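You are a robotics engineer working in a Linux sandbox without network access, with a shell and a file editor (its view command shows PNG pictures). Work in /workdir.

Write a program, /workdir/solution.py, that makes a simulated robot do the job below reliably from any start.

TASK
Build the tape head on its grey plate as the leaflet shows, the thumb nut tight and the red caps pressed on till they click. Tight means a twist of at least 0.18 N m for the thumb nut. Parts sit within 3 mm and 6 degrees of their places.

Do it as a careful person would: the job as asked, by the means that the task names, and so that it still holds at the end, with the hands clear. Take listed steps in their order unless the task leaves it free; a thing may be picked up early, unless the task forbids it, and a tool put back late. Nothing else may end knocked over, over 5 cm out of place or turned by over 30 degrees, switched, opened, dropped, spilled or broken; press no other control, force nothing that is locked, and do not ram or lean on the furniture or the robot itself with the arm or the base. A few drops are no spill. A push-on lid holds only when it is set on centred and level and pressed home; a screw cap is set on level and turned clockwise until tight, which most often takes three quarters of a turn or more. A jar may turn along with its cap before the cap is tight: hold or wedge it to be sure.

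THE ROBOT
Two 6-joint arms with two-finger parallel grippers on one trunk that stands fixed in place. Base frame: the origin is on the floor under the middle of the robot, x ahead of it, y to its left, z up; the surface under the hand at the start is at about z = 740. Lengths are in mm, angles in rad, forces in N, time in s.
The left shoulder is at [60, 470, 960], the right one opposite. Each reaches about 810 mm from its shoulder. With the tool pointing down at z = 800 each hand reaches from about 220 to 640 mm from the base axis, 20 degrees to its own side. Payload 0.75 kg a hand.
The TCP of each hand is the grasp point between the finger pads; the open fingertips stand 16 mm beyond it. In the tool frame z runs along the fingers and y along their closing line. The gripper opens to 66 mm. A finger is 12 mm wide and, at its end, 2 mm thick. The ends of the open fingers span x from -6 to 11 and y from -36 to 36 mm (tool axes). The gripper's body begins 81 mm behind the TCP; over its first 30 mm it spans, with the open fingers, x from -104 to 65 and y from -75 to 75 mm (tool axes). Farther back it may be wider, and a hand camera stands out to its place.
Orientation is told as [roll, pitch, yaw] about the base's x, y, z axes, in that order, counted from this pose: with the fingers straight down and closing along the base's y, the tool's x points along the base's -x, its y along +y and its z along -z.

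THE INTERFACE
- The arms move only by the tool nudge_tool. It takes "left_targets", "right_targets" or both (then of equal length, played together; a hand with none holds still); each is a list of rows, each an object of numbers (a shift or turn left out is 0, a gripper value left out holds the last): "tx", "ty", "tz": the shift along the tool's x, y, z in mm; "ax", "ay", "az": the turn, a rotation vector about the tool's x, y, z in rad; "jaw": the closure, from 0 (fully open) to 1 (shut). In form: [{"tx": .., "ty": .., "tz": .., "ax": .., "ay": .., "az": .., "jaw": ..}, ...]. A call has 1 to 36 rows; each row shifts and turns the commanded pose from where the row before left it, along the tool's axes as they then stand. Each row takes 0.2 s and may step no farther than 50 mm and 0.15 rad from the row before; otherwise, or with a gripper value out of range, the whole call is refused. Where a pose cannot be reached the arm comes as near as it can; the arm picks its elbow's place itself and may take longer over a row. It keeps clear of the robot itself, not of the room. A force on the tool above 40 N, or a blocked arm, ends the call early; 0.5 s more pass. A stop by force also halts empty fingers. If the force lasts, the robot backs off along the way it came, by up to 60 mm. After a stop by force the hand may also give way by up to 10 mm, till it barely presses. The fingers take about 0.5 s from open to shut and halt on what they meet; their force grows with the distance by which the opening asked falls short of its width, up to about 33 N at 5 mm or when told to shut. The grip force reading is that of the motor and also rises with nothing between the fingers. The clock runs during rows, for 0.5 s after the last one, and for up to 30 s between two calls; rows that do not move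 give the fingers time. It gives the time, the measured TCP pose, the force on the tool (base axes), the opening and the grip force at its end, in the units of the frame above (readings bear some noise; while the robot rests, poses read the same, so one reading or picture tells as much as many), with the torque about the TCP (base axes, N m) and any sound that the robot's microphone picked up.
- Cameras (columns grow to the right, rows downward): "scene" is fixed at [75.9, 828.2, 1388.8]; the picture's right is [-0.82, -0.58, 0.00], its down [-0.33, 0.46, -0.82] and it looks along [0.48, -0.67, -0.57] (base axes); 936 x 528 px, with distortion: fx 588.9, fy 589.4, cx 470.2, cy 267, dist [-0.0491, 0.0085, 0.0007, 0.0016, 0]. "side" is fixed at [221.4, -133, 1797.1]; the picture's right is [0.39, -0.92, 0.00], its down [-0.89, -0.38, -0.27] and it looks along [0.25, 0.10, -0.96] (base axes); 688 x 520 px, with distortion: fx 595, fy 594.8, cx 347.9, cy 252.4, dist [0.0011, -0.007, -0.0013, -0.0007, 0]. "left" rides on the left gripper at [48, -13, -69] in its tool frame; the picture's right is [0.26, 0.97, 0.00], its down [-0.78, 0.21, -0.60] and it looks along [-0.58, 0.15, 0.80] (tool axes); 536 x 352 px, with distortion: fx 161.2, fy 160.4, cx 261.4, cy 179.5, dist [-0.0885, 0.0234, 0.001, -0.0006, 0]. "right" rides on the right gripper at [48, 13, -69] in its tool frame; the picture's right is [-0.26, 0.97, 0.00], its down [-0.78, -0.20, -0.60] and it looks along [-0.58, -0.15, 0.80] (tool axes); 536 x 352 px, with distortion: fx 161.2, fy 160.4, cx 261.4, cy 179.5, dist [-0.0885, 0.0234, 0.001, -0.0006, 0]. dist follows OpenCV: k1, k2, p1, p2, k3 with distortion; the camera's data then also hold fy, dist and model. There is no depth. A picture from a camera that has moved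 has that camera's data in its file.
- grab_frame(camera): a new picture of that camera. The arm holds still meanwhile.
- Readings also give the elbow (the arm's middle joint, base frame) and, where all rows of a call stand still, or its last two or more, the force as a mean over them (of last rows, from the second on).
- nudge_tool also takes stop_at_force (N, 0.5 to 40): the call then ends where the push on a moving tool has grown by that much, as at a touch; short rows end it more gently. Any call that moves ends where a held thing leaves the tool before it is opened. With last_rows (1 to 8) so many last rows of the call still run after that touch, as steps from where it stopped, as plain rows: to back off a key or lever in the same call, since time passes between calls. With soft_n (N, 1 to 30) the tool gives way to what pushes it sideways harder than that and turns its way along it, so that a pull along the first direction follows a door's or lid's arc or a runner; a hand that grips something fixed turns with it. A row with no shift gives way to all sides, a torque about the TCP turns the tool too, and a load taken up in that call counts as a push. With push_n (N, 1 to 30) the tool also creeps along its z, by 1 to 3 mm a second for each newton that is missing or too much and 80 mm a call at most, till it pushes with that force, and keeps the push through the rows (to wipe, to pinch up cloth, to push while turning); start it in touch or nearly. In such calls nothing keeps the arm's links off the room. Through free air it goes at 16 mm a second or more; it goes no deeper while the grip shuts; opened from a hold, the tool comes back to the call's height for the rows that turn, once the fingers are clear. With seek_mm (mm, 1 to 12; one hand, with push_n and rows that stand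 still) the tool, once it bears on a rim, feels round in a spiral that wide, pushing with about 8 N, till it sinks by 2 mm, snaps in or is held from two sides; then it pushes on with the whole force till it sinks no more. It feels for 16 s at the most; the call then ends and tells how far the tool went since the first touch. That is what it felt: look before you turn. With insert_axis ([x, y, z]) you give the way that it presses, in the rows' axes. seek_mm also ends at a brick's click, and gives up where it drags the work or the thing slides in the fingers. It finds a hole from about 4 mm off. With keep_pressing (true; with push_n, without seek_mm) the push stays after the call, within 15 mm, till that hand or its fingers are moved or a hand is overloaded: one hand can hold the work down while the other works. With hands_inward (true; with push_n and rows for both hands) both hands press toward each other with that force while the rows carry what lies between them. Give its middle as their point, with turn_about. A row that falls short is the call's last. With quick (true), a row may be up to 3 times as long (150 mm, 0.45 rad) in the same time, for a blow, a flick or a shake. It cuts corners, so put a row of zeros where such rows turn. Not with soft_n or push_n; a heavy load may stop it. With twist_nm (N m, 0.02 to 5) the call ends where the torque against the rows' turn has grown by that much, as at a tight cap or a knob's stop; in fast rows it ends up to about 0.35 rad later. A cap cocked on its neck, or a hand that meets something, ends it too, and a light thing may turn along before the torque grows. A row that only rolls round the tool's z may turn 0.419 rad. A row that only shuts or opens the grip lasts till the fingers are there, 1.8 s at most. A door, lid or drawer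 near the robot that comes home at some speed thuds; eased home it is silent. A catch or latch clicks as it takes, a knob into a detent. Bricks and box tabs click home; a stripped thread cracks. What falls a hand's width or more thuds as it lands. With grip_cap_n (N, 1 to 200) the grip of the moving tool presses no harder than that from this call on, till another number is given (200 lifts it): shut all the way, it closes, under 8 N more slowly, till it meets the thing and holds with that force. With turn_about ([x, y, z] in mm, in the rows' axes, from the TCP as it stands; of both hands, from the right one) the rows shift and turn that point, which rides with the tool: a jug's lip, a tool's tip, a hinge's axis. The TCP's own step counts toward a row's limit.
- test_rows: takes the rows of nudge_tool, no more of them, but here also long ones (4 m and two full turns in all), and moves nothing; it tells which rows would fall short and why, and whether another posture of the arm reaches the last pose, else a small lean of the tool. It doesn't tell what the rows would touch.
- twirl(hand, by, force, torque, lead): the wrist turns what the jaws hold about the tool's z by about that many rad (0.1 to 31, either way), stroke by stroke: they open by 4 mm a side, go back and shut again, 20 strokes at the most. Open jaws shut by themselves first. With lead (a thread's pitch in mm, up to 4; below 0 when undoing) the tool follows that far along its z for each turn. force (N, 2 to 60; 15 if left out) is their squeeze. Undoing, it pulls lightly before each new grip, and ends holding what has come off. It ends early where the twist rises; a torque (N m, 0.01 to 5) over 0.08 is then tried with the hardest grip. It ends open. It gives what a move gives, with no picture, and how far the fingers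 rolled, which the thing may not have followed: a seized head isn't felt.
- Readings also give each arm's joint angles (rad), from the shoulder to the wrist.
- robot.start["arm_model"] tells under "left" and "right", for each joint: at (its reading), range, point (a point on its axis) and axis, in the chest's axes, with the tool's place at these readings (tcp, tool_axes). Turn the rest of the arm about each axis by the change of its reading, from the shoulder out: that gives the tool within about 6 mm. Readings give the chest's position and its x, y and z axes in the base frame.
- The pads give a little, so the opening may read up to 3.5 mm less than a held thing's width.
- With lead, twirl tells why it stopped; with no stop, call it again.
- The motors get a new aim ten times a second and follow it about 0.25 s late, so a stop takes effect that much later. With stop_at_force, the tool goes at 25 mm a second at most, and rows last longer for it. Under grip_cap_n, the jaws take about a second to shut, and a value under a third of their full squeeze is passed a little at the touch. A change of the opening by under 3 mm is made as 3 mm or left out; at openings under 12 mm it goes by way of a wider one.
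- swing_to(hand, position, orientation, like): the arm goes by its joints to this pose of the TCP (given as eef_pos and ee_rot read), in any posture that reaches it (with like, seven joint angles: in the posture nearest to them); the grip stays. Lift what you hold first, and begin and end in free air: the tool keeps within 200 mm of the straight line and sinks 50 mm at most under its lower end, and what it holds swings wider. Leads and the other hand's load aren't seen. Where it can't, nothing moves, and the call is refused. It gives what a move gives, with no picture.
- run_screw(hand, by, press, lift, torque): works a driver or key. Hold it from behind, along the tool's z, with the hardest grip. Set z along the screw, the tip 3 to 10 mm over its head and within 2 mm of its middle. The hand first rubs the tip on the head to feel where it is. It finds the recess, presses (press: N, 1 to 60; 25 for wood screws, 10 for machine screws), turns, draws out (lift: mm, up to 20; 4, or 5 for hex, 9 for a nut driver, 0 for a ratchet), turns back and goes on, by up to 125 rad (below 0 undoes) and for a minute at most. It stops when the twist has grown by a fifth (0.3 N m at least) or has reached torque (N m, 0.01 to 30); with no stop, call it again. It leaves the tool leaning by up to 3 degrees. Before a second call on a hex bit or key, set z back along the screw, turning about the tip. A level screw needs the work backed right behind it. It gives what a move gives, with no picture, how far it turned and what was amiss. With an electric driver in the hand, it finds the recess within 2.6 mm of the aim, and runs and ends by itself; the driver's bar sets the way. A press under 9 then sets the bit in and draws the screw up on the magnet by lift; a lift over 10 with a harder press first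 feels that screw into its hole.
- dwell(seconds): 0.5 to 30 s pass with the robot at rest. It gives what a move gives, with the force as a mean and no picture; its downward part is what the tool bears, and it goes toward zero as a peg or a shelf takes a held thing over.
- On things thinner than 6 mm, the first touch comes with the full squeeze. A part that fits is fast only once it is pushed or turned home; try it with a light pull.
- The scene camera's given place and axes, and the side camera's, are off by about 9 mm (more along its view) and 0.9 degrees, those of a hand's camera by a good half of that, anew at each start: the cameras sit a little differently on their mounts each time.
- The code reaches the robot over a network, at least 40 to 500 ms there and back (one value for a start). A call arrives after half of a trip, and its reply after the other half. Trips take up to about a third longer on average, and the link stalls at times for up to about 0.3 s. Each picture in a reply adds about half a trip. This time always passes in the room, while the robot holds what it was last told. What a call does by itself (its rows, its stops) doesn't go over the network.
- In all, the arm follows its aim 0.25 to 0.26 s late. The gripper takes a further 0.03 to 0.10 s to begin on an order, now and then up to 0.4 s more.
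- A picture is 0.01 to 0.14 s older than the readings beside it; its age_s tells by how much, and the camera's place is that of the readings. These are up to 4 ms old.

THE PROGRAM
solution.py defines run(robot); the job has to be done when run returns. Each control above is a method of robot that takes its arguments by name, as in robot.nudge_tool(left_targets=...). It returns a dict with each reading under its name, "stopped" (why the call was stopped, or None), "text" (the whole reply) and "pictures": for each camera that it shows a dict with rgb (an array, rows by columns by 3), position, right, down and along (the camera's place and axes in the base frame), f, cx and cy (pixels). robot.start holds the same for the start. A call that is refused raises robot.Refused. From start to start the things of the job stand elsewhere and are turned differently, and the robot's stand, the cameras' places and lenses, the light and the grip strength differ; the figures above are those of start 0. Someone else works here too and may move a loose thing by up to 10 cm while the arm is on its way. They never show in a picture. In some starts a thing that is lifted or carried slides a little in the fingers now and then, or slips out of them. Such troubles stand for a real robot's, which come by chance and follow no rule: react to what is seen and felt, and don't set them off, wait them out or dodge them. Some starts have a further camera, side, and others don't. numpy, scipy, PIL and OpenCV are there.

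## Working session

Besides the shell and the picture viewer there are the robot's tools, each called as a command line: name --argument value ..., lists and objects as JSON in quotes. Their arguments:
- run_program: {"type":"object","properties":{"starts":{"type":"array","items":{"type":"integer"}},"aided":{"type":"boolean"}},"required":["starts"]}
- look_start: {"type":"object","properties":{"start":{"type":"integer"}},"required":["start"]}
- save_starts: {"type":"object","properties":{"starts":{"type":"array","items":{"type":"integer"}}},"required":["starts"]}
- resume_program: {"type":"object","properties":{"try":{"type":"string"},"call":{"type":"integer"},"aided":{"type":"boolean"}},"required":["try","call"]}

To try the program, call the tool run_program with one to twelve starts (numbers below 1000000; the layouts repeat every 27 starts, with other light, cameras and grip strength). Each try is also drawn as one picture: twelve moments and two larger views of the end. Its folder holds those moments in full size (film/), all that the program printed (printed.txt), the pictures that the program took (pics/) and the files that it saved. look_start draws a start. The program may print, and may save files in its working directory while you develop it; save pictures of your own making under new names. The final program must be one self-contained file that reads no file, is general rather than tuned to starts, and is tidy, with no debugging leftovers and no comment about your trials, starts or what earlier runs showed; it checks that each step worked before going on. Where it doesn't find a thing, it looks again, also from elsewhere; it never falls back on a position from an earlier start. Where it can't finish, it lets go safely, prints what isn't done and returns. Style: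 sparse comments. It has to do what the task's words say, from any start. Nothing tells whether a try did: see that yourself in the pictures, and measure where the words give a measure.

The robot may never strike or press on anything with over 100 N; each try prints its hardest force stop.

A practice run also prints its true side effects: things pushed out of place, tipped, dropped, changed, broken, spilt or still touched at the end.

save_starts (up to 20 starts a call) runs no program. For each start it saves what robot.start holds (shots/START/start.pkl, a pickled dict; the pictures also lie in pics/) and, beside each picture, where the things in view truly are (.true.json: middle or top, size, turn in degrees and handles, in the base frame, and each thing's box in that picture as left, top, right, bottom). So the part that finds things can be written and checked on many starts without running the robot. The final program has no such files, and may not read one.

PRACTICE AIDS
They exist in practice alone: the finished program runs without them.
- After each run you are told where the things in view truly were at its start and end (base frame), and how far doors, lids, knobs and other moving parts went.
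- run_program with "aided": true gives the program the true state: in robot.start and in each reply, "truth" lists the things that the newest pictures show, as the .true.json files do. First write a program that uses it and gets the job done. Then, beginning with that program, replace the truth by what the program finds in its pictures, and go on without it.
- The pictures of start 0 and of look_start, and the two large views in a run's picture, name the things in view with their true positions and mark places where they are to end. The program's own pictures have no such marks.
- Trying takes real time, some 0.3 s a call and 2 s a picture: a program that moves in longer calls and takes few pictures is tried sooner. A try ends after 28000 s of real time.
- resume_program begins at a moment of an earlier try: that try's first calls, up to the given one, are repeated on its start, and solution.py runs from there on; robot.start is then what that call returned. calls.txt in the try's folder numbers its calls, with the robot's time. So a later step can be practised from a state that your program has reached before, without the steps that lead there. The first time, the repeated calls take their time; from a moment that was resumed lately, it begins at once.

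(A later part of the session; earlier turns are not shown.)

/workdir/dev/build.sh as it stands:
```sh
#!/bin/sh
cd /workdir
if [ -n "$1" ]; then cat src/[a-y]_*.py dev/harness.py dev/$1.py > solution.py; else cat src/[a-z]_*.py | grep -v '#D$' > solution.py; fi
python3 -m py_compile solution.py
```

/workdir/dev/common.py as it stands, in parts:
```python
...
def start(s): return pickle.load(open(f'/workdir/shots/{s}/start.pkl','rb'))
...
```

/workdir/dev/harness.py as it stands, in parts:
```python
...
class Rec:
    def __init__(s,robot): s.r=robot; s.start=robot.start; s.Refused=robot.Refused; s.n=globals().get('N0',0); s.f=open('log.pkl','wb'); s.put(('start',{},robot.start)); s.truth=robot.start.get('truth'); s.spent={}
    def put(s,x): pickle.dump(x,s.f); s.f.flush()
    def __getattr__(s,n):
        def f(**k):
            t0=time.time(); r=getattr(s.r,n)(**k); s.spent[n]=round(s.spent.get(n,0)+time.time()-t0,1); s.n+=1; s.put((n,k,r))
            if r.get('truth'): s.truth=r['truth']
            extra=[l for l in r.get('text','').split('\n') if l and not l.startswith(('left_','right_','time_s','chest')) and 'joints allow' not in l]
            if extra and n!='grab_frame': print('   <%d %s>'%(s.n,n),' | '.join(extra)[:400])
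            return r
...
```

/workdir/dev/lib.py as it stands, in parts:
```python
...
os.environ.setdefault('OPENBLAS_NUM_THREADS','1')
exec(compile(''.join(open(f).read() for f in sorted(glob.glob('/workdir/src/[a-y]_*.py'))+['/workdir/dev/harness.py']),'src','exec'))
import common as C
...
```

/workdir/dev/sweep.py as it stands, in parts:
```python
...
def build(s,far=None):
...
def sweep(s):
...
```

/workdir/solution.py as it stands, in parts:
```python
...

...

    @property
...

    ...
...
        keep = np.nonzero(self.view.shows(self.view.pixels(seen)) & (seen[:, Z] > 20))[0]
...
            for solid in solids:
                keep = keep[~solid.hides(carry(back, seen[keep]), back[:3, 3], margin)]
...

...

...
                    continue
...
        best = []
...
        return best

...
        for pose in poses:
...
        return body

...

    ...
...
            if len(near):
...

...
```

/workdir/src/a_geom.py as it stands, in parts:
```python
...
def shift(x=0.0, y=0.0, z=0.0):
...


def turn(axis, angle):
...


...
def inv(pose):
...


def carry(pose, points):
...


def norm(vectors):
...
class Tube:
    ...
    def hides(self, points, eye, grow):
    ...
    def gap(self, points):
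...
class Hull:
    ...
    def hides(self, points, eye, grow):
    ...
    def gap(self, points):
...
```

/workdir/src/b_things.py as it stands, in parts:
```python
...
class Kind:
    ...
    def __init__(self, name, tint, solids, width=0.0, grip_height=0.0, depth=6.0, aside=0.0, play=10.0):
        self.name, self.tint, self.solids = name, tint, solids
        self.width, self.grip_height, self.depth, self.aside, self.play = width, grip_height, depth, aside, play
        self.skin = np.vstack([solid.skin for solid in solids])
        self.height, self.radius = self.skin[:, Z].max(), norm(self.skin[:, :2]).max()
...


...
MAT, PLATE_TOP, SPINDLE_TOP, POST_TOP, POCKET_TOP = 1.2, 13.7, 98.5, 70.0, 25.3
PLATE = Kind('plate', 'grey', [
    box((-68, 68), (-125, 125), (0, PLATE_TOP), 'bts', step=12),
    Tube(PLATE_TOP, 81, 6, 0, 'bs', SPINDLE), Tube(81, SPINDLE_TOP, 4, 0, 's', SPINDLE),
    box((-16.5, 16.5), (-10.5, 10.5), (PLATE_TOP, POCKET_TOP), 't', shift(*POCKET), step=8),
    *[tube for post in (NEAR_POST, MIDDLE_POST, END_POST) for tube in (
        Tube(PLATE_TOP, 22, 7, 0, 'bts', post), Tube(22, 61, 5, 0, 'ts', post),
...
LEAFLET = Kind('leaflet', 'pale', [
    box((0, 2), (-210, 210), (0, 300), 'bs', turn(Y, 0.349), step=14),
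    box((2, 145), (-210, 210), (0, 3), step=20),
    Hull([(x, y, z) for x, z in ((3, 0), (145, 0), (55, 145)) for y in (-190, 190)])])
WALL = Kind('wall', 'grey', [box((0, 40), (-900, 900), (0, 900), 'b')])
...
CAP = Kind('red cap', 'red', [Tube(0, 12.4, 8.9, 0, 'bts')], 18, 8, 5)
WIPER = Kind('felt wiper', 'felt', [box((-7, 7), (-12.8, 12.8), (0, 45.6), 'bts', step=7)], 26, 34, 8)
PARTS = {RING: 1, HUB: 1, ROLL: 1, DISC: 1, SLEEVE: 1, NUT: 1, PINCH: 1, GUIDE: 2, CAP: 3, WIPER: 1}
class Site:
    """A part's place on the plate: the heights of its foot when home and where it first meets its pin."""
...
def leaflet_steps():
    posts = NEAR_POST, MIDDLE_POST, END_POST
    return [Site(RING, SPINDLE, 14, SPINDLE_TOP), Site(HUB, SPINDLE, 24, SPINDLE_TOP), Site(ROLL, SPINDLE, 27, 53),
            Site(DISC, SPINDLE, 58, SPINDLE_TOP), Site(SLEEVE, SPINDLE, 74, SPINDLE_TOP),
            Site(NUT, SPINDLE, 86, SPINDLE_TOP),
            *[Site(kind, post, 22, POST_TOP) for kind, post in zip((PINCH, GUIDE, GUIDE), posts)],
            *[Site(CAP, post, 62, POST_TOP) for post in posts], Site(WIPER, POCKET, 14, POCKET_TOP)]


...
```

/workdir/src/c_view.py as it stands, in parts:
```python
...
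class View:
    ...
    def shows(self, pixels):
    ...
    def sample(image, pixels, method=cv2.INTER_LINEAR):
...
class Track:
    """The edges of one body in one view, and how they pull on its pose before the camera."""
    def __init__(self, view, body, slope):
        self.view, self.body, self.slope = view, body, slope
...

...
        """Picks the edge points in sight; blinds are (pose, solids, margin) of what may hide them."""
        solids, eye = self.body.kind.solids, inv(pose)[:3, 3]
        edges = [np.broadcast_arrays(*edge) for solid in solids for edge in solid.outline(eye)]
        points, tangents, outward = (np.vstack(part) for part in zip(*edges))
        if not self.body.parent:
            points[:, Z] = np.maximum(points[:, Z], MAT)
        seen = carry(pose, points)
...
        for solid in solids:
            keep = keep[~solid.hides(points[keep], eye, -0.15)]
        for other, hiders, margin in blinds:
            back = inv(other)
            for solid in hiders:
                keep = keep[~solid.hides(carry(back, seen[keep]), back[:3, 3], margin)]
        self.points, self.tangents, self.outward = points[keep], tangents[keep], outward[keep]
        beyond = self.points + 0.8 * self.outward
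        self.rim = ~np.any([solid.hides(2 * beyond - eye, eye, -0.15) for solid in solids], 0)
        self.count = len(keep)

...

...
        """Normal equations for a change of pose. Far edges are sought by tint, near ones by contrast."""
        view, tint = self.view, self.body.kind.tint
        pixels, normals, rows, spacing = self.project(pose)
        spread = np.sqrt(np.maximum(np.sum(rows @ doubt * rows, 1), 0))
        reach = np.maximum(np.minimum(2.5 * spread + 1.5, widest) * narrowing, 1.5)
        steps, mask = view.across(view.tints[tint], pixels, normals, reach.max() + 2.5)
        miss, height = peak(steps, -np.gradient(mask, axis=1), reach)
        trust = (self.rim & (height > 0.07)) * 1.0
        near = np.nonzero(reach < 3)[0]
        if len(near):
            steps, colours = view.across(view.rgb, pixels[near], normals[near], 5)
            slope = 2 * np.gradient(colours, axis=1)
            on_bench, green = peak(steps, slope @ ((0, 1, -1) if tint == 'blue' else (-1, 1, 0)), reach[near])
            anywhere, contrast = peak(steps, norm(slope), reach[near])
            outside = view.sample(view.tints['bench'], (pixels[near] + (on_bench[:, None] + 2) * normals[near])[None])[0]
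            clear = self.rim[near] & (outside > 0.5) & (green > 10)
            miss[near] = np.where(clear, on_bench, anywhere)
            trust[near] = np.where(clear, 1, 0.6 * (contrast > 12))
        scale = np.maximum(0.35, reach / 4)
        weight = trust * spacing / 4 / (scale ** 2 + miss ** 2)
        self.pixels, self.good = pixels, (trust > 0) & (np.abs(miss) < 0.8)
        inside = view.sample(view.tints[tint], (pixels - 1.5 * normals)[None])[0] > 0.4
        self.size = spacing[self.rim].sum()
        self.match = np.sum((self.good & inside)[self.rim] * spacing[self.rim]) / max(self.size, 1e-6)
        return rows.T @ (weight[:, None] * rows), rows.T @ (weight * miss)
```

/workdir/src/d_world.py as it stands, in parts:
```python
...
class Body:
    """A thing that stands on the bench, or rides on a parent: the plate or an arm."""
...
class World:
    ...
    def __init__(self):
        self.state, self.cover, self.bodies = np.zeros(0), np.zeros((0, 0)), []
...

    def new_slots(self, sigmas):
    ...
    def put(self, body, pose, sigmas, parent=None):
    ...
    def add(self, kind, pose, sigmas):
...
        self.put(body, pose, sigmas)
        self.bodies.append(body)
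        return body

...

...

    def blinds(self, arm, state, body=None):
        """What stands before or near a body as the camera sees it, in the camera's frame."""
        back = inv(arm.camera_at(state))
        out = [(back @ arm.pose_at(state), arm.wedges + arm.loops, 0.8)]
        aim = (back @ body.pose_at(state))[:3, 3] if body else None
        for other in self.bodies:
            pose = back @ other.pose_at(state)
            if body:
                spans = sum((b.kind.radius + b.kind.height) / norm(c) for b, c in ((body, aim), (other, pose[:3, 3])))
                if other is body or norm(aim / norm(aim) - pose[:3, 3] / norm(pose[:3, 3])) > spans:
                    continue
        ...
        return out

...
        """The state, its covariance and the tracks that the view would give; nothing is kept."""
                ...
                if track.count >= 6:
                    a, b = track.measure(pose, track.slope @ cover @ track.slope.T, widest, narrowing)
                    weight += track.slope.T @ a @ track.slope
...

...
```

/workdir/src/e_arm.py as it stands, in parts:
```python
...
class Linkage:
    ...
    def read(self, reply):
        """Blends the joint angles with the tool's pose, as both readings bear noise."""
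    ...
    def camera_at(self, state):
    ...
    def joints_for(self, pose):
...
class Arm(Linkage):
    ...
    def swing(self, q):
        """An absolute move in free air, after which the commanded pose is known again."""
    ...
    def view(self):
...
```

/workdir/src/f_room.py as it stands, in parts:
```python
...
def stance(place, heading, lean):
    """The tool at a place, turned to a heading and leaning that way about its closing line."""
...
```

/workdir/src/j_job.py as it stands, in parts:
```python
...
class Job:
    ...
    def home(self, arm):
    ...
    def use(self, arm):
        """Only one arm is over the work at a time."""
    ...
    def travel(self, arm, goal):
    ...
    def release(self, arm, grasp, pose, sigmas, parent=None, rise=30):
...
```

```bash
cd /workdir
python3 - <<'E'
s=open('src/d_world.py').read()
s=s.replace("""np.zeros((0, 0)), []
""","""np.zeros((0, 0)), []
        self.unused = []
""",1)
s=s.replace("""        body = Body(kind, self.new_slots(np.zeros(6)))
""","""        body = Body(kind, self.unused.pop() if self.unused else self.new_slots(np.zeros(6)))
""")
s=s.replace("""    def blinds(self""","""    def remove(self, body):
        self.bodies.remove(body)
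        self.unused.append(body.slots)

    def blinds(self""")
s=s.replace("def fit(self, view, arm, bodies, cover=None):","def fit(self, view, arm, bodies, cover=None, widest=24):")
s=s.replace("track.slope @ cover @ track.slope.T, narrowing)","track.slope @ cover @ track.slope.T, widest, narrowing)")
s=s.replace("        self.sightings = 0\n","")
open('src/d_world.py','w').write(s)
s=open('src/c_view.py').read()
s=s.replace("def measure(self, pose, doubt, narrowing):","def measure(self, pose, doubt, widest, narrowing):").replace("np.clip(np.minimum(2.5 * spread + 1.5, 24) * narrowing, 1.5, 24)","np.maximum(np.minimum(2.5 * spread + 1.5, widest) * narrowing, 1.5)")
s=s.replace("self.count, self.match, self.first_reach = 0, 0.0, None","self.count, self.match, self.size = 0, 0.0, 0.0")
open('src/c_view.py','w').write(s)
s=open('src/b_things.py').read()
s=s.replace("Site(CAP, post, 61, POST_TOP)","Site(CAP, post, 62, POST_TOP)")
open('src/b_things.py','w').write(s)
E
cat > src/h_find.py <<'E'


# ---------------------------------------------------------------- finding things

def grid(xs, ys, step):
    x, y = np.meshgrid(np.arange(*xs, step), np.arange(*ys, step), indexing='ij')
    return np.stack([x, y, 0 * x], -1).astype(float)


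class Finder:
    """Looks for things in one view by sliding their outlines over the bench."""

    def __init__(self, world, arm, view):
        self.world, self.arm, self.view = world, arm, view

    @property
    def back(self):
        return inv(self.arm.camera_at(self.world.state))

    def tint(self, name, points, back):
        seen = carry(back, points)
        pixels = self.view.pixels(seen)
        shown = self.view.shows(pixels) & (seen[..., Z] > 20)
        return self.view.sample(self.view.tints[name], pixels) * shown

    def in_sight(self, points, body=None):
        seen = carry(self.back, points)
        keep = np.nonzero(self.view.shows(self.view.pixels(seen)) & (seen[:, Z] > 20))[0]
        for pose, solids, margin in self.world.blinds(self.arm, self.world.state, body):
            back = inv(pose)
            for solid in solids:
                keep = keep[~solid.hides(carry(back, seen[keep]), back[:3, 3], margin)]
        return np.isin(np.arange(len(points)), keep)

    def probes(self, kind, pose, apart, back):
        """Points just inside and just outside a thing's outline, from its origin."""
        track, eye = Track(self.view, Body(kind, None), None), inv(back)[:3, 3]
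        track.select(back @ pose, [], framed=False)
        points = carry(pose, track.points)
        rim = np.nonzero(track.rim & (points[:, Z] < 70))[0]
        rim = rim[::1 + len(rim) // 48]
        across = np.cross(track.tangents[rim] @ pose[:3, :3].T, points[rim] - eye)
        across *= np.sign(np.sum(across * (track.outward[rim] @ pose[:3, :3].T), 1))[:, None]
        across *= apart / (norm(across)[:, None] + 1e-9)
        return points[rim] - across - pose[:3, 3], points[rim] + across - pose[:3, 3]

    def scan(self, kind, rests, spots, apart):
        """The best poses, with their scores, for a thing that rests in one of the ways at one of the spots."""
        back, found = self.back, []
        for rest in rests:
            marks = spots + carry(rest, kind.mark)
            likely = np.nonzero(self.tint(kind.tint, marks, back) > 0.4)
            places = spots[likely][self.in_sight(marks[likely])]
            cells = np.floor(places[:, :2] / (60 + kind.radius)) @ (1, 1000)
            for cell in np.unique(cells):
                group = places[cells == cell]
                inner, outer = self.probes(kind, shift(*group.mean(0)) @ rest, apart, back)
                if len(inner) < 6:
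                    continue
                inner, outer = group[:, None] + inner, group[:, None] + outer
                scores = np.mean(self.tint(kind.tint, inner, back) * (1 - self.tint(kind.tint, outer, back)), 1)
                scores *= np.minimum(1, 3 * self.tint('bench', outer, back).mean(1) + (group[:, Z] > 0))
                found += [(scores[k], shift(*group[k]) @ rest) for k in np.nonzero(scores > 0.8 * max(0.3, scores.max()))[0]]
        best = []
        for score, pose in sorted(found, key=lambda pair: -pair[0]):
            if len(best) < 4 and all(norm(pose[:3, 3] - other[:3, 3]) > kind.radius for _, other in best):
                best.append((score, pose))
        return best

    def confirm(self, kind, poses, sigmas, least, widest):
        """Fits the edges from each of the poses, and takes the thing into the world if they match."""
        world, best = self.world, None
        body = world.add(kind, poses[0], sigmas)
        for pose in poses:
            world.put(body, pose, sigmas)
            state, cover, tracks = world.fit(self.view, self.arm, [body], widest=widest)
            track = tracks.get(body)
            if track: print('   try', kind.name, pose[:3, 3], '%.0f %.2f' % (track.size, track.match))  #D
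            if track and track.match > least and track.size > 8 and (not best or track.good.sum() > best[0]):
                best = track.good.sum(), pose, state, cover
        if not best:
            return world.remove(body)
        _, body.base, world.state, world.cover = best
        return body

    def wall(self):
        """The wall stands where the green of the bench ends."""
        y = self.arm.pose[Y, 3]
        spots = grid((250, 1100), (y - 500, y + 500), 6)
        ends = np.max(spots[..., X] * (self.tint('bench', spots, self.back) > 0.6), 0)
        if np.count_nonzero(ends) > 40:
            return self.confirm(WALL, [shift(np.percentile(ends[ends > 0], 85), y)], (40, 1, 0.5, 0.05, 0.05, 40), 0.3, 14)

    def plate(self):
        spots = grid((280, 750), (-400, 550), 12)
        for score, pose in self.scan(PLATE, [turn(Z, k * np.pi / 20) for k in range(-10, 10)], spots, 10)[:1]:
            print('   plate', score)  #D
            return self.confirm(PLATE, [pose, pose @ turn(Z, np.pi)], (30, 30, 0.02, 0.05, 0.05, 100), 0.55, 14)

    def leaflet(self):
        spots = grid((350, 850), (-400, 550), 10)
        for score, pose in self.scan(LEAFLET, [turn(Z, k * 0.06) for k in range(-6, 7)], spots, 8)[:1]:
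            print('   leaflet', score)  #D
            return self.confirm(LEAFLET, [pose], (20, 20, 2, 3, 10, 60), 0.35, 10)

    def parts(self, spots):
        """Adds the loose parts that stand at any of the spots and are near enough to be told apart."""
        distance, found = norm(spots - inv(self.back)[:3, 3]), []
        for kind in PARTS:
            near = spots[distance < min(600, 40 * kind.radius)][:30000]
            rests = [turn(Z, k * np.pi / 6) for k in range(6 if kind is WIPER else 1)]
            if len(near):
                found += [(score * kind.radius ** 0.2, score, kind, pose) for score, pose in self.scan(kind, rests, near[None], 2.8)]
        for _, score, kind, pose in sorted(found, key=lambda entry: -entry[0]):
            if score > 0.4 and self.in_sight(carry(pose, kind.mark[None])).all() and self.world.is_free(kind, pose):
                print('   score %.2f' % score, end='')  #D
                self.confirm(kind, [pose], (20, 20, 0.02, 0.05, 0.05, 300 if kind is WIPER else 0.05), 0.55, 5)
E
python3 - <<'E'
s=open('src/c_view.py').read()
s=s.replace("def select(self, pose, blinds):","def select(self, pose, blinds, framed=True):")
s=s.replace("keep = np.nonzero(self.view.shows(self.view.pixels(seen)) & (seen[:, Z] > 20))[0]","keep = np.nonzero(self.view.shows(self.view.pixels(seen)) & (seen[:, Z] > 20) | (not framed))[0]")
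open('src/c_view.py','w').write(s)
s=open('src/b_things.py').read()
s=s.replace("""        self.height, self.radius = self.skin[:, Z].max(), norm(self.skin[:, :2]).max()
""","""        self.height, self.radius = self.skin[:, Z].max(), norm(self.skin[:, :2]).max()
        first = solids[0]
        self.mark = first.skin.mean(0) * (1, 1, 0.3) if isinstance(first, Hull) else np.array([0, 0.78 * first.radius, first.high])
""")
open('src/b_things.py','w').write(s)
s=open('src/d_world.py').read()
s=s.replace("""    def blinds(self""","""    def is_free(self, kind, pose):
        core = carry(pose, kind.skin * 0.7 + (0, 0, 3))
        return all(solid.gap(carry(inv(self.pose(body)), core)).min() > 0 for body in self.bodies for solid in body.kind.solids)

    def blinds(self""")
open('src/d_world.py','w').write(s)
E
cat > dev/expS.py <<'E'
def run(robot):
    r=Rec(robot); J=Job(r); W=J.world; L,R=J.arms
    c=[t['centre'] for t in r.start['truth'] if t['name']=='tape head plate']
    cx=c[0][0] if c else 435
    for a in (L,R): a.swing(a.joints_for(J.home(a)))
    for a,ps in ((L,(((290,130,200),0,.45),((cx-150,150,130),-.2,.3),((cx-130,380,130),0,.2),((cx+30,430,130),0,.4))),
                 (R,(((290,-60,200),.35,.45),((cx-150,-60,130),.3,.3),((cx-140,-240,130),.2,.3),((cx+20,-260,130),.2,.4)))):
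        J.use(a)
        for p in ps: J.travel(a,stance(*p)); a.view()
    print(r.spent)
E
python3 - <<'E'
s=open('/workdir/dev/harness.py').read()
s=s.replace("s.truth=robot.start.get('truth')","s.truth=robot.start.get('truth'); s.spent={}")
s=s.replace("r=getattr(s.r,n)(**k); s.n+=1;","t0=time.time(); r=getattr(s.r,n)(**k); s.spent[n]=round(s.spent.get(n,0)+time.time()-t0,1); s.n+=1;")
open('/workdir/dev/harness.py','w').write(s)
E
dev/build.sh expS
```

```text
(no output)
```

run_program --starts '[0,1,2,5,6,11,14,17,20,22,24,26]' --aided true

```text
start 0: the program ran to its end; ended at 42 s after 19 calls; force stops 0; side effects: none; picture: runs/014_start0/film.png
truly, at the start (base frame, mm): brake ring middle [561.0, 268.0, 745.0], turned -90.0 degrees; reel hub middle [437.0, 324.0, 757.0], turned -109.0 degrees; amber tape roll middle [586.0, 497.0, 755.0], turned -124.0 degrees; clamp disc middle [684.0, -219.0, 748.0], turned 98.0 degrees; spacer sleeve middle [601.0, -336.0, 746.0], turned -180.0 degrees; guide roller middle [571.0, -93.0, 759.0], turned 84.0 degrees; pinch roller middle [531.0, -148.0, 759.0], turned 178.0 degrees; guide roller middle [485.0, -94.0, 759.0], turned -107.0 degrees; felt wiper middle [476.0, -191.0, 763.0], turned -97.0 degrees; thumb nut middle [476.0, -243.0, 748.0], turned -36.0 degrees; retaining cap middle [402.0, 121.0, 747.0], turned -125.0 degrees; retaining cap middle [416.0, -49.0, 747.0], turned -33.0 degrees; retaining cap middle [655.0, -301.0, 747.0], turned -97.0 degrees; red plug middle [319.0, -434.0, 746.0], turned -90.0 degrees; red lead middle [433.0, -450.0, 743.0]; red plug middle [319.0, -466.0, 746.0], turned -90.0 degrees
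truly, at the end (base frame, mm): brake ring middle [561.0, 268.0, 745.0], turned -90.0 degrees; reel hub middle [437.0, 324.0, 757.0], turned -109.0 degrees; amber tape roll middle [586.0, 497.0, 755.0], turned -124.0 degrees; clamp disc middle [684.0, -219.0, 748.0], turned 98.0 degrees; spacer sleeve middle [601.0, -336.0, 746.0], turned -180.0 degrees; guide roller middle [571.0, -93.0, 759.0], turned 84.0 degrees; pinch roller middle [531.0, -148.0, 759.0], turned 178.0 degrees; guide roller middle [485.0, -94.0, 759.0], turned -107.0 degrees; felt wiper middle [476.0, -191.0, 763.0], turned -97.0 degrees; thumb nut middle [476.0, -243.0, 748.0], turned -36.0 degrees; retaining cap middle [402.0, 121.0, 747.0], turned -125.0 degrees; retaining cap middle [416.0, -49.0, 747.0], turned -33.0 degrees; retaining cap middle [655.0, -301.0, 747.0], turned -97.0 degrees; red lead middle [433.0, -450.0, 743.0]; purple lead middle [433.0, -515.0, 743.0]; purple plug middle [319.0, -531.0, 746.0], turned -90.0 degrees
{'swing_to': 1.6, 'nudge_tool': 17.9, 'grab_frame': 6.3}

start 1: the program ran to its end; ended at 52 s after 19 calls; force stops 0; side effects: none; picture: runs/014_start1/film.png
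truly, at the start (base frame, mm): brake ring middle [421.0, 449.0, 745.0], turned -81.0 degrees; reel hub middle [337.0, 329.0, 757.0], turned 18.0 degrees; amber tape roll middle [585.0, 400.0, 755.0], turned 135.0 degrees; clamp disc middle [545.0, -284.0, 748.0], turned -162.0 degrees; spacer sleeve middle [414.0, -250.0, 746.0], turned -86.0 degrees; guide roller middle [300.0, -172.0, 759.0], turned 141.0 degrees; pinch roller middle [641.0, -206.0, 759.0], turned -102.0 degrees; guide roller middle [381.0, -296.0, 759.0], turned 91.0 degrees; felt wiper middle [405.0, -134.0, 763.0], turned 61.0 degrees; thumb nut middle [634.0, -291.0, 748.0], turned 90.0 degrees; retaining cap middle [398.0, -197.0, 747.0], turned -82.0 degrees; retaining cap middle [496.0, -116.0, 747.0], turned -145.0 degrees; retaining cap middle [554.0, -161.0, 747.0], turned -21.0 degrees; tape head plate middle [435.0, 78.0, 789.0], turned -90.0 degrees; leaflet middle [611.0, 78.0, 883.0], turned -90.0 degrees; red plug middle [219.0, -434.0, 746.0], turned -90.0 degrees
truly, at the end (base frame, mm): brake ring middle [421.0, 449.0, 745.0], turned -81.0 degrees; reel hub middle [337.0, 329.0, 757.0], turned 18.0 degrees; amber tape roll middle [585.0, 400.0, 755.0], turned 135.0 degrees; clamp disc middle [545.0, -284.0, 748.0], turned -162.0 degrees; spacer sleeve middle [414.0, -250.0, 746.0], turned -86.0 degrees; guide roller middle [300.0, -172.0, 759.0], turned 141.0 degrees; pinch roller middle [641.0, -206.0, 759.0], turned -102.0 degrees; guide roller middle [381.0, -296.0, 759.0], turned 91.0 degrees; felt wiper middle [405.0, -134.0, 763.0], turned 61.0 degrees; thumb nut middle [634.0, -291.0, 748.0], turned 90.0 degrees; retaining cap middle [398.0, -197.0, 747.0], turned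 -82.0 degrees; retaining cap middle [496.0, -116.0, 747.0], turned -145.0 degrees; retaining cap middle [554.0, -161.0, 747.0], turned -21.0 degrees; red lead middle [333.0, -450.0, 743.0]; purple lead middle [333.0, -515.0, 743.0]; red plug middle [219.0, -434.0, 746.0], turned -90.0 degrees
{'swing_to': 2.4, 'nudge_tool': 20.6, 'grab_frame': 7.4}

start 2: the program ran to its end; ended at 53 s after 19 calls; force stops 0; side effects: none; picture: runs/014_start2/film.png
truly, at the start (base frame, mm): brake ring middle [488.0, 466.0, 745.0], turned 30.0 degrees; reel hub middle [447.0, 334.0, 757.0], turned -170.0 degrees; amber tape roll middle [623.0, 412.0, 755.0], turned -120.0 degrees; clamp disc middle [714.0, -210.0, 748.0], turned -153.0 degrees; spacer sleeve middle [528.0, -325.0, 746.0], turned 75.0 degrees; guide roller middle [358.0, -209.0, 759.0], turned -100.0 degrees; pinch roller middle [390.0, -36.0, 759.0], turned 83.0 degrees; guide roller middle [637.0, -325.0, 759.0], turned 93.0 degrees; felt wiper middle [470.0, -153.0, 763.0], turned -113.0 degrees; thumb nut middle [598.0, -236.0, 748.0], turned -30.0 degrees; retaining cap middle [586.0, -119.0, 747.0], turned 169.0 degrees; retaining cap middle [405.0, -164.0, 747.0], turned 99.0 degrees; retaining cap middle [539.0, -165.0, 747.0], turned 80.0 degrees; blue plug middle [319.0, -596.0, 746.0], turned -90.0 degrees; blue plug middle [319.0, -564.0, 746.0], turned -90.0 degrees; blue lead middle [433.0, -580.0, 743.0]
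truly, at the end (base frame, mm): brake ring middle [488.0, 466.0, 745.0], turned 30.0 degrees; reel hub middle [447.0, 334.0, 757.0], turned -170.0 degrees; amber tape roll middle [623.0, 412.0, 755.0], turned -120.0 degrees; clamp disc middle [714.0, -210.0, 748.0], turned -153.0 degrees; spacer sleeve middle [528.0, -325.0, 746.0], turned 75.0 degrees; guide roller middle [358.0, -209.0, 759.0], turned -100.0 degrees; pinch roller middle [390.0, -36.0, 759.0], turned 83.0 degrees; guide roller middle [637.0, -325.0, 759.0], turned 93.0 degrees; felt wiper middle [470.0, -153.0, 763.0], turned -113.0 degrees; thumb nut middle [598.0, -236.0, 748.0], turned -30.0 degrees; retaining cap middle [586.0, -119.0, 747.0], turned 169.0 degrees; retaining cap middle [405.0, -164.0, 747.0], turned 99.0 degrees; retaining cap middle [539.0, -165.0, 747.0], turned 80.0 degrees; red lead middle [433.0, -450.0, 743.0]; red plug middle [319.0, -434.0, 746.0], turned -90.0 degrees; red plug middle [319.0, -466.0, 746.0], turned -90.0 degrees
{'swing_to': 2.1, 'nudge_tool': 20.7, 'grab_frame': 7.6}

start 5: the program ran to its end; ended at 43 s after 19 calls; force stops 0; side effects: none; picture: runs/014_start5/film.png
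truly, at the start (base frame, mm): brake ring middle [642.0, 365.0, 745.0], turned 177.0 degrees; reel hub middle [434.0, 478.0, 757.0], turned -138.0 degrees; amber tape roll middle [380.0, 291.0, 755.0], turned 167.0 degrees; clamp disc middle [592.0, -277.0, 748.0], turned -90.0 degrees; spacer sleeve middle [563.0, -191.0, 746.0], turned -5.0 degrees; guide roller middle [290.0, -140.0, 759.0], turned 163.0 degrees; pinch roller middle [372.0, -87.0, 759.0], turned 153.0 degrees; guide roller middle [387.0, -270.0, 759.0], turned 159.0 degrees; felt wiper middle [521.0, -181.0, 763.0], turned -48.0 degrees; thumb nut middle [429.0, -166.0, 748.0], turned 140.0 degrees; retaining cap middle [327.0, -256.0, 747.0], turned 121.0 degrees; retaining cap middle [472.0, -307.0, 747.0], turned 77.0 degrees; retaining cap middle [331.0, 28.0, 747.0], turned 86.0 degrees; tape head plate middle [435.0, 78.0, 789.0], turned -90.0 degrees; leaflet middle [604.0, 97.0, 883.0], turned -87.0 degrees; red plug middle [219.0, -434.0, 746.0], turned -90.0 degrees
truly, at the end (base frame, mm): brake ring middle [642.0, 365.0, 745.0], turned 177.0 degrees; reel hub middle [434.0, 478.0, 757.0], turned -138.0 degrees; amber tape roll middle [380.0, 291.0, 755.0], turned 167.0 degrees; clamp disc middle [592.0, -277.0, 748.0], turned -90.0 degrees; spacer sleeve middle [563.0, -191.0, 746.0], turned -5.0 degrees; guide roller middle [290.0, -140.0, 759.0], turned 163.0 degrees; pinch roller middle [372.0, -87.0, 759.0], turned 153.0 degrees; guide roller middle [387.0, -270.0, 759.0], turned 159.0 degrees; felt wiper middle [521.0, -181.0, 763.0], turned -48.0 degrees; thumb nut middle [429.0, -166.0, 748.0], turned 140.0 degrees; retaining cap middle [327.0, -256.0, 747.0], turned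 121.0 degrees; retaining cap middle [472.0, -307.0, 747.0], turned 77.0 degrees; retaining cap middle [331.0, 28.0, 747.0], turned 86.0 degrees; red lead middle [333.0, -450.0, 743.0]; purple lead middle [333.0, -515.0, 743.0]; red plug middle [219.0, -434.0, 746.0], turned -90.0 degrees
{'swing_to': 2.1, 'nudge_tool': 19.3, 'grab_frame': 6.2}

start 6: the program ran to its end; ended at 45 s after 19 calls; force stops 0; side effects: none; picture: runs/014_start6/film.png
truly, at the start (base frame, mm): brake ring middle [312.0, 493.0, 745.0], turned -168.0 degrees; reel hub middle [366.0, 359.0, 757.0], turned -80.0 degrees; amber tape roll middle [533.0, 391.0, 755.0], turned 81.0 degrees; clamp disc middle [595.0, -224.0, 748.0], turned -175.0 degrees; spacer sleeve middle [326.0, -262.0, 746.0], turned 158.0 degrees; guide roller middle [313.0, 181.0, 759.0], turned 135.0 degrees; pinch roller middle [395.0, -283.0, 759.0], turned -81.0 degrees; guide roller middle [490.0, -234.0, 759.0], turned 119.0 degrees; felt wiper middle [283.0, -14.0, 763.0], turned -179.0 degrees; thumb nut middle [409.0, -123.0, 748.0], turned 106.0 degrees; retaining cap middle [392.0, -231.0, 747.0], turned 12.0 degrees; retaining cap middle [339.0, -62.0, 747.0], turned -121.0 degrees; retaining cap middle [268.0, -235.0, 747.0], turned -44.0 degrees; tape head plate middle [435.0, 78.0, 789.0], turned -90.0 degrees; leaflet middle [594.0, 80.0, 883.0], turned -90.0 degrees; red lead middle [333.0, -450.0, 743.0]
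truly, at the end (base frame, mm): brake ring middle [312.0, 493.0, 745.0], turned -168.0 degrees; reel hub middle [366.0, 359.0, 757.0], turned -80.0 degrees; amber tape roll middle [533.0, 391.0, 755.0], turned 81.0 degrees; clamp disc middle [595.0, -224.0, 748.0], turned -175.0 degrees; spacer sleeve middle [326.0, -262.0, 746.0], turned 158.0 degrees; guide roller middle [313.0, 181.0, 759.0], turned 135.0 degrees; pinch roller middle [395.0, -283.0, 759.0], turned -81.0 degrees; guide roller middle [490.0, -234.0, 759.0], turned 119.0 degrees; felt wiper middle [283.0, -14.0, 763.0], turned -179.0 degrees; thumb nut middle [409.0, -123.0, 748.0], turned 106.0 degrees; retaining cap middle [392.0, -231.0, 747.0], turned 12.0 degrees; retaining cap middle [339.0, -62.0, 747.0], turned -121.0 degrees; retaining cap middle [268.0, -235.0, 747.0], turned -44.0 degrees; red lead middle [333.0, -450.0, 743.0]; purple lead middle [333.0, -515.0, 743.0]; orange carton middle [260.0, 665.0, 751.0], turned -94.0 degrees
{'swing_to': 2.8, 'nudge_tool': 23.8, 'grab_frame': 7.4}

start 11: the program ran to its end; ended at 50 s after 19 calls; force stops 0; side effects: none; picture: runs/014_start11/film.png
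truly, at the start (base frame, mm): brake ring middle [411.0, 214.0, 745.0], turned -165.0 degrees; reel hub middle [492.0, 365.0, 757.0], turned -74.0 degrees; amber tape roll middle [666.0, 417.0, 755.0], turned 32.0 degrees; clamp disc middle [633.0, -227.0, 748.0], turned -91.0 degrees; spacer sleeve middle [557.0, -103.0, 746.0], turned -75.0 degrees; guide roller middle [512.0, -257.0, 759.0], turned 144.0 degrees; pinch roller middle [397.0, 11.0, 759.0], turned 103.0 degrees; guide roller middle [416.0, -294.0, 759.0], turned 18.0 degrees; felt wiper middle [494.0, -320.0, 763.0], turned 11.0 degrees; thumb nut middle [460.0, -176.0, 748.0], turned -48.0 degrees; retaining cap middle [516.0, -89.0, 747.0], turned 6.0 degrees; retaining cap middle [710.0, -167.0, 747.0], turned -119.0 degrees; retaining cap middle [636.0, -339.0, 747.0], turned -15.0 degrees; red lead middle [433.0, -450.0, 743.0]; red plug middle [319.0, -434.0, 746.0], turned -90.0 degrees; red plug middle [319.0, -466.0, 746.0], turned -90.0 degrees
truly, at the end (base frame, mm): brake ring middle [411.0, 214.0, 745.0], turned -165.0 degrees; reel hub middle [492.0, 365.0, 757.0], turned -74.0 degrees; amber tape roll middle [666.0, 417.0, 755.0], turned 32.0 degrees; clamp disc middle [633.0, -227.0, 748.0], turned -91.0 degrees; spacer sleeve middle [557.0, -103.0, 746.0], turned -75.0 degrees; guide roller middle [512.0, -257.0, 759.0], turned 144.0 degrees; pinch roller middle [397.0, 11.0, 759.0], turned 103.0 degrees; guide roller middle [416.0, -294.0, 759.0], turned 18.0 degrees; felt wiper middle [494.0, -320.0, 763.0], turned 11.0 degrees; thumb nut middle [460.0, -176.0, 748.0], turned -48.0 degrees; retaining cap middle [516.0, -89.0, 747.0], turned 6.0 degrees; retaining cap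 middle [710.0, -167.0, 747.0], turned -119.0 degrees; retaining cap middle [636.0, -339.0, 747.0], turned -15.0 degrees; red lead middle [433.0, -450.0, 743.0]; red plug middle [319.0, -434.0, 746.0], turned -90.0 degrees; red plug middle [319.0, -466.0, 746.0], turned -90.0 degrees
{'swing_to': 2.4, 'nudge_tool': 22.9, 'grab_frame': 10.5}

start 14: the program ran to its end; ended at 45 s after 19 calls; force stops 0; side effects: none; picture: runs/014_start14/film.png
truly, at the start (base frame, mm): brake ring middle [346.0, 444.0, 745.0], turned 29.0 degrees; reel hub middle [378.0, 318.0, 757.0], turned 82.0 degrees; amber tape roll middle [609.0, 423.0, 755.0], turned 53.0 degrees; clamp disc middle [542.0, -322.0, 748.0], turned -32.0 degrees; spacer sleeve middle [408.0, -260.0, 746.0], turned 170.0 degrees; guide roller middle [433.0, -171.0, 759.0], turned 23.0 degrees; pinch roller middle [321.0, -110.0, 759.0], turned 61.0 degrees; guide roller middle [312.0, 116.0, 759.0], turned 92.0 degrees; felt wiper middle [294.0, -231.0, 763.0], turned -42.0 degrees; thumb nut middle [380.0, -114.0, 748.0], turned -52.0 degrees; retaining cap middle [519.0, -217.0, 747.0], turned -163.0 degrees; retaining cap middle [646.0, -249.0, 747.0], turned 78.0 degrees; retaining cap middle [368.0, -192.0, 747.0], turned 9.0 degrees; tape head plate middle [435.0, 78.0, 789.0], turned -90.0 degrees; leaflet middle [611.0, 78.0, 883.0], turned -90.0 degrees; red plug middle [219.0, -434.0, 746.0], turned -90.0 degrees
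truly, at the end (base frame, mm): brake ring middle [346.0, 444.0, 745.0], turned 29.0 degrees; reel hub middle [378.0, 318.0, 757.0], turned 82.0 degrees; amber tape roll middle [609.0, 423.0, 755.0], turned 53.0 degrees; clamp disc middle [542.0, -322.0, 748.0], turned -32.0 degrees; spacer sleeve middle [408.0, -260.0, 746.0], turned 170.0 degrees; guide roller middle [433.0, -171.0, 759.0], turned 23.0 degrees; pinch roller middle [321.0, -110.0, 759.0], turned 61.0 degrees; guide roller middle [312.0, 116.0, 759.0], turned 92.0 degrees; felt wiper middle [294.0, -231.0, 763.0], turned -42.0 degrees; thumb nut middle [380.0, -114.0, 748.0], turned -52.0 degrees; retaining cap middle [519.0, -217.0, 747.0], turned -163.0 degrees; retaining cap middle [646.0, -249.0, 747.0], turned 78.0 degrees; retaining cap middle [368.0, -192.0, 747.0], turned 9.0 degrees; red lead middle [333.0, -450.0, 743.0]; purple lead middle [333.0, -515.0, 743.0]; red plug middle [219.0, -434.0, 746.0], turned -90.0 degrees
{'swing_to': 1.8, 'nudge_tool': 22.3, 'grab_frame': 8.6}

start 17: the program ran to its end; ended at 47 s after 19 calls; force stops 0; side effects: none; picture: runs/014_start17/film.png
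truly, at the start (base frame, mm): brake ring middle [469.0, 279.0, 745.0], turned -85.0 degrees; reel hub middle [331.0, 318.0, 757.0], turned 166.0 degrees; amber tape roll middle [550.0, 521.0, 755.0], turned 40.0 degrees; clamp disc middle [617.0, -274.0, 748.0], turned -97.0 degrees; spacer sleeve middle [429.0, -171.0, 746.0], turned 122.0 degrees; guide roller middle [301.0, 58.0, 759.0], turned 156.0 degrees; pinch roller middle [490.0, -251.0, 759.0], turned -170.0 degrees; guide roller middle [480.0, -324.0, 759.0], turned -139.0 degrees; felt wiper middle [285.0, -84.0, 763.0], turned 146.0 degrees; thumb nut middle [351.0, -319.0, 748.0], turned -94.0 degrees; retaining cap middle [306.0, 153.0, 747.0], turned 137.0 degrees; retaining cap middle [617.0, -169.0, 747.0], turned -118.0 degrees; retaining cap middle [361.0, -162.0, 747.0], turned -172.0 degrees; tape head plate middle [435.0, 78.0, 789.0], turned -90.0 degrees; leaflet middle [613.0, 87.0, 883.0], turned -89.0 degrees; red lead middle [333.0, -450.0, 743.0]
truly, at the end (base frame, mm): brake ring middle [469.0, 279.0, 745.0], turned -85.0 degrees; reel hub middle [331.0, 318.0, 757.0], turned 166.0 degrees; amber tape roll middle [550.0, 521.0, 755.0], turned 40.0 degrees; clamp disc middle [617.0, -274.0, 748.0], turned -97.0 degrees; spacer sleeve middle [429.0, -171.0, 746.0], turned 122.0 degrees; guide roller middle [301.0, 58.0, 759.0], turned 156.0 degrees; pinch roller middle [490.0, -251.0, 759.0], turned -170.0 degrees; guide roller middle [480.0, -324.0, 759.0], turned -139.0 degrees; felt wiper middle [285.0, -84.0, 763.0], turned 146.0 degrees; thumb nut middle [351.0, -319.0, 748.0], turned -94.0 degrees; retaining cap middle [306.0, 153.0, 747.0], turned 137.0 degrees; retaining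 cap middle [617.0, -169.0, 747.0], turned -118.0 degrees; retaining cap middle [361.0, -162.0, 747.0], turned -172.0 degrees; red lead middle [333.0, -450.0, 743.0]; purple lead middle [333.0, -515.0, 743.0]; red plug middle [219.0, -434.0, 746.0], turned -90.0 degrees
{'swing_to': 3.0, 'nudge_tool': 23.9, 'grab_frame': 7.7}

start 20: the program ran to its end; ended at 43 s after 19 calls; force stops 0; side effects: none; picture: runs/014_start20/film.png
truly, at the start (base frame, mm): brake ring middle [418.0, 511.0, 745.0], turned -103.0 degrees; reel hub middle [431.0, 363.0, 757.0], turned 12.0 degrees; amber tape roll middle [645.0, 454.0, 755.0], turned 78.0 degrees; clamp disc middle [609.0, -201.0, 748.0], turned 108.0 degrees; spacer sleeve middle [357.0, -263.0, 746.0], turned -130.0 degrees; guide roller middle [371.0, -9.0, 759.0], turned 175.0 degrees; pinch roller middle [412.0, -72.0, 759.0], turned -39.0 degrees; guide roller middle [519.0, -154.0, 759.0], turned 172.0 degrees; felt wiper middle [344.0, 197.0, 763.0], turned 23.0 degrees; thumb nut middle [449.0, -148.0, 748.0], turned 16.0 degrees; retaining cap middle [435.0, -195.0, 747.0], turned 85.0 degrees; retaining cap middle [397.0, -182.0, 747.0], turned 138.0 degrees; retaining cap middle [404.0, -316.0, 747.0], turned -177.0 degrees; red lead middle [383.0, -400.0, 743.0]; red plug middle [269.0, -384.0, 746.0], turned -90.0 degrees; red plug middle [269.0, -416.0, 746.0], turned -90.0 degrees
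truly, at the end (base frame, mm): brake ring middle [418.0, 511.0, 745.0], turned -103.0 degrees; reel hub middle [431.0, 363.0, 757.0], turned 12.0 degrees; amber tape roll middle [645.0, 454.0, 755.0], turned 78.0 degrees; clamp disc middle [609.0, -201.0, 748.0], turned 108.0 degrees; spacer sleeve middle [357.0, -263.0, 746.0], turned -130.0 degrees; guide roller middle [371.0, -9.0, 759.0], turned 175.0 degrees; pinch roller middle [412.0, -72.0, 759.0], turned -39.0 degrees; guide roller middle [519.0, -154.0, 759.0], turned 172.0 degrees; felt wiper middle [344.0, 197.0, 763.0], turned 23.0 degrees; thumb nut middle [449.0, -148.0, 748.0], turned 16.0 degrees; retaining cap middle [435.0, -195.0, 747.0], turned 85.0 degrees; retaining cap middle [397.0, -182.0, 747.0], turned 138.0 degrees; retaining cap middle [404.0, -316.0, 747.0], turned -177.0 degrees; red lead middle [383.0, -400.0, 743.0]; purple lead middle [383.0, -465.0, 743.0]; red plug middle [269.0, -416.0, 746.0], turned -90.0 degrees
{'swing_to': 2.5, 'nudge_tool': 22.3, 'grab_frame': 7.1}

start 22: the program ran to its end; ended at 48 s after 19 calls; force stops 0; side effects: none; picture: runs/014_start22/film.png
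truly, at the start (base frame, mm): brake ring middle [395.0, 449.0, 745.0], turned -12.0 degrees; reel hub middle [404.0, 306.0, 757.0], turned 129.0 degrees; amber tape roll middle [635.0, 434.0, 755.0], turned -14.0 degrees; clamp disc middle [639.0, -271.0, 748.0], turned 160.0 degrees; spacer sleeve middle [366.0, -232.0, 746.0], turned -150.0 degrees; guide roller middle [497.0, -99.0, 759.0], turned -10.0 degrees; pinch roller middle [505.0, -239.0, 759.0], turned 93.0 degrees; guide roller middle [534.0, -146.0, 759.0], turned 176.0 degrees; felt wiper middle [429.0, -127.0, 763.0], turned 39.0 degrees; thumb nut middle [429.0, -276.0, 748.0], turned -63.0 degrees; retaining cap middle [360.0, 44.0, 747.0], turned 37.0 degrees; retaining cap middle [482.0, -292.0, 747.0], turned -159.0 degrees; retaining cap middle [378.0, -121.0, 747.0], turned -107.0 degrees; tape head plate middle [485.0, 78.0, 789.0], turned -90.0 degrees; leaflet middle [653.0, 85.0, 883.0], turned -93.0 degrees; red plug middle [269.0, -434.0, 746.0], turned -90.0 degrees
truly, at the end (base frame, mm): brake ring middle [395.0, 449.0, 745.0], turned -12.0 degrees; reel hub middle [404.0, 306.0, 757.0], turned 129.0 degrees; amber tape roll middle [635.0, 434.0, 755.0], turned -14.0 degrees; clamp disc middle [639.0, -271.0, 748.0], turned 160.0 degrees; spacer sleeve middle [366.0, -232.0, 746.0], turned -150.0 degrees; guide roller middle [497.0, -99.0, 759.0], turned -10.0 degrees; pinch roller middle [505.0, -239.0, 759.0], turned 93.0 degrees; guide roller middle [534.0, -146.0, 759.0], turned 176.0 degrees; felt wiper middle [429.0, -127.0, 763.0], turned 39.0 degrees; thumb nut middle [429.0, -276.0, 748.0], turned -63.0 degrees; retaining cap middle [360.0, 44.0, 747.0], turned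 37.0 degrees; retaining cap middle [482.0, -292.0, 747.0], turned -159.0 degrees; retaining cap middle [378.0, -121.0, 747.0], turned -107.0 degrees; red lead middle [383.0, -450.0, 743.0]; purple lead middle [383.0, -515.0, 743.0]; red plug middle [269.0, -434.0, 746.0], turned -90.0 degrees
{'swing_to': 2.2, 'nudge_tool': 21.5, 'grab_frame': 9.1}

start 24: the program ran to its end; ended at 44 s after 19 calls; force stops 0; side effects: none; picture: runs/014_start24/film.png
truly, at the start (base frame, mm): brake ring middle [515.0, 412.0, 745.0], turned 32.0 degrees; reel hub middle [398.0, 429.0, 757.0], turned -177.0 degrees; amber tape roll middle [628.0, 538.0, 755.0], turned -111.0 degrees; clamp disc middle [604.0, -186.0, 748.0], turned -67.0 degrees; spacer sleeve middle [432.0, 9.0, 746.0], turned 22.0 degrees; guide roller middle [332.0, -89.0, 759.0], turned 66.0 degrees; pinch roller middle [416.0, -83.0, 759.0], turned 27.0 degrees; guide roller middle [436.0, -187.0, 759.0], turned -169.0 degrees; felt wiper middle [363.0, 316.0, 763.0], turned -63.0 degrees; thumb nut middle [504.0, -175.0, 748.0], turned -93.0 degrees; retaining cap middle [389.0, -190.0, 747.0], turned -156.0 degrees; retaining cap middle [365.0, -2.0, 747.0], turned -160.0 degrees; retaining cap middle [375.0, 189.0, 747.0], turned -178.0 degrees; tape head plate middle [485.0, 178.0, 789.0], turned -90.0 degrees; leaflet middle [654.0, 186.0, 883.0], turned -90.0 degrees; red plug middle [269.0, -334.0, 746.0], turned -90.0 degrees
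truly, at the end (base frame, mm): brake ring middle [515.0, 412.0, 745.0], turned 32.0 degrees; reel hub middle [398.0, 429.0, 757.0], turned -177.0 degrees; amber tape roll middle [628.0, 538.0, 755.0], turned -111.0 degrees; clamp disc middle [604.0, -186.0, 748.0], turned -67.0 degrees; spacer sleeve middle [432.0, 9.0, 746.0], turned 22.0 degrees; guide roller middle [332.0, -89.0, 759.0], turned 66.0 degrees; pinch roller middle [416.0, -83.0, 759.0], turned 27.0 degrees; guide roller middle [436.0, -187.0, 759.0], turned -169.0 degrees; felt wiper middle [363.0, 316.0, 763.0], turned -63.0 degrees; thumb nut middle [504.0, -175.0, 748.0], turned -93.0 degrees; retaining cap middle [389.0, -190.0, 747.0], turned -156.0 degrees; retaining cap middle [365.0, -2.0, 747.0], turned -160.0 degrees; retaining cap middle [375.0, 189.0, 747.0], turned -178.0 degrees; red lead middle [383.0, -350.0, 743.0]; purple lead middle [383.0, -415.0, 743.0]; red plug middle [269.0, -334.0, 746.0], turned -90.0 degrees
{'swing_to': 2.7, 'nudge_tool': 21.7, 'grab_frame': 8.4}

start 26: the program ran to its end; ended at 49 s after 19 calls; force stops 0; side effects: none; picture: runs/014_start26/film.png
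truly, at the start (base frame, mm): brake ring middle [401.0, 560.0, 745.0], turned 46.0 degrees; reel hub middle [456.0, 438.0, 757.0], turned -99.0 degrees; amber tape roll middle [664.0, 408.0, 755.0], turned -178.0 degrees; clamp disc middle [517.0, -208.0, 748.0], turned -67.0 degrees; spacer sleeve middle [609.0, -170.0, 746.0], turned -98.0 degrees; guide roller middle [442.0, -62.0, 759.0], turned -82.0 degrees; pinch roller middle [361.0, -197.0, 759.0], turned -14.0 degrees; guide roller middle [421.0, -281.0, 759.0], turned 126.0 degrees; felt wiper middle [421.0, -123.0, 763.0], turned 170.0 degrees; thumb nut middle [341.0, -266.0, 748.0], turned -81.0 degrees; retaining cap middle [651.0, -221.0, 747.0], turned 52.0 degrees; retaining cap middle [363.0, -106.0, 747.0], turned 63.0 degrees; retaining cap middle [316.0, -171.0, 747.0], turned 104.0 degrees; tape head plate middle [485.0, 128.0, 789.0], turned -90.0 degrees; leaflet middle [658.0, 100.0, 883.0], turned -90.0 degrees; red plug middle [269.0, -384.0, 746.0], turned -90.0 degrees
truly, at the end (base frame, mm): brake ring middle [401.0, 560.0, 745.0], turned 46.0 degrees; reel hub middle [456.0, 438.0, 757.0], turned -99.0 degrees; amber tape roll middle [664.0, 408.0, 755.0], turned -178.0 degrees; clamp disc middle [517.0, -208.0, 748.0], turned -67.0 degrees; spacer sleeve middle [609.0, -170.0, 746.0], turned -98.0 degrees; guide roller middle [442.0, -62.0, 759.0], turned -82.0 degrees; pinch roller middle [361.0, -197.0, 759.0], turned -14.0 degrees; guide roller middle [421.0, -281.0, 759.0], turned 126.0 degrees; felt wiper middle [421.0, -123.0, 763.0], turned 170.0 degrees; thumb nut middle [341.0, -266.0, 748.0], turned -81.0 degrees; retaining cap middle [651.0, -221.0, 747.0],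 turned 52.0 degrees; retaining cap middle [363.0, -106.0, 747.0], turned 63.0 degrees; retaining cap middle [316.0, -171.0, 747.0], turned 104.0 degrees; red lead middle [383.0, -400.0, 743.0]; purple lead middle [383.0, -465.0, 743.0]; red plug middle [269.0, -384.0, 746.0], turned -90.0 degrees
{'swing_to': 1.7, 'nudge_tool': 22.6, 'grab_frame': 8.3}
```

```bash
cd /workdir; tail -qn1 runs/014*/printed.txt
```

```text
{'swing_to': 1.6, 'nudge_tool': 17.9, 'grab_frame': 6.3}
{'swing_to': 2.4, 'nudge_tool': 20.6, 'grab_frame': 7.4}
{'swing_to': 2.4, 'nudge_tool': 22.9, 'grab_frame': 10.5}
{'swing_to': 1.8, 'nudge_tool': 22.3, 'grab_frame': 8.6}
{'swing_to': 3.0, 'nudge_tool': 23.9, 'grab_frame': 7.7}
{'swing_to': 2.1, 'nudge_tool': 20.7, 'grab_frame': 7.6}
{'swing_to': 2.5, 'nudge_tool': 22.3, 'grab_frame': 7.1}
{'swing_to': 2.2, 'nudge_tool': 21.5, 'grab_frame': 9.1}
{'swing_to': 2.7, 'nudge_tool': 21.7, 'grab_frame': 8.4}
{'swing_to': 1.7, 'nudge_tool': 22.6, 'grab_frame': 8.3}
{'swing_to': 2.1, 'nudge_tool': 19.3, 'grab_frame': 6.2}
{'swing_to': 2.8, 'nudge_tool': 23.8, 'grab_frame': 7.4}
```

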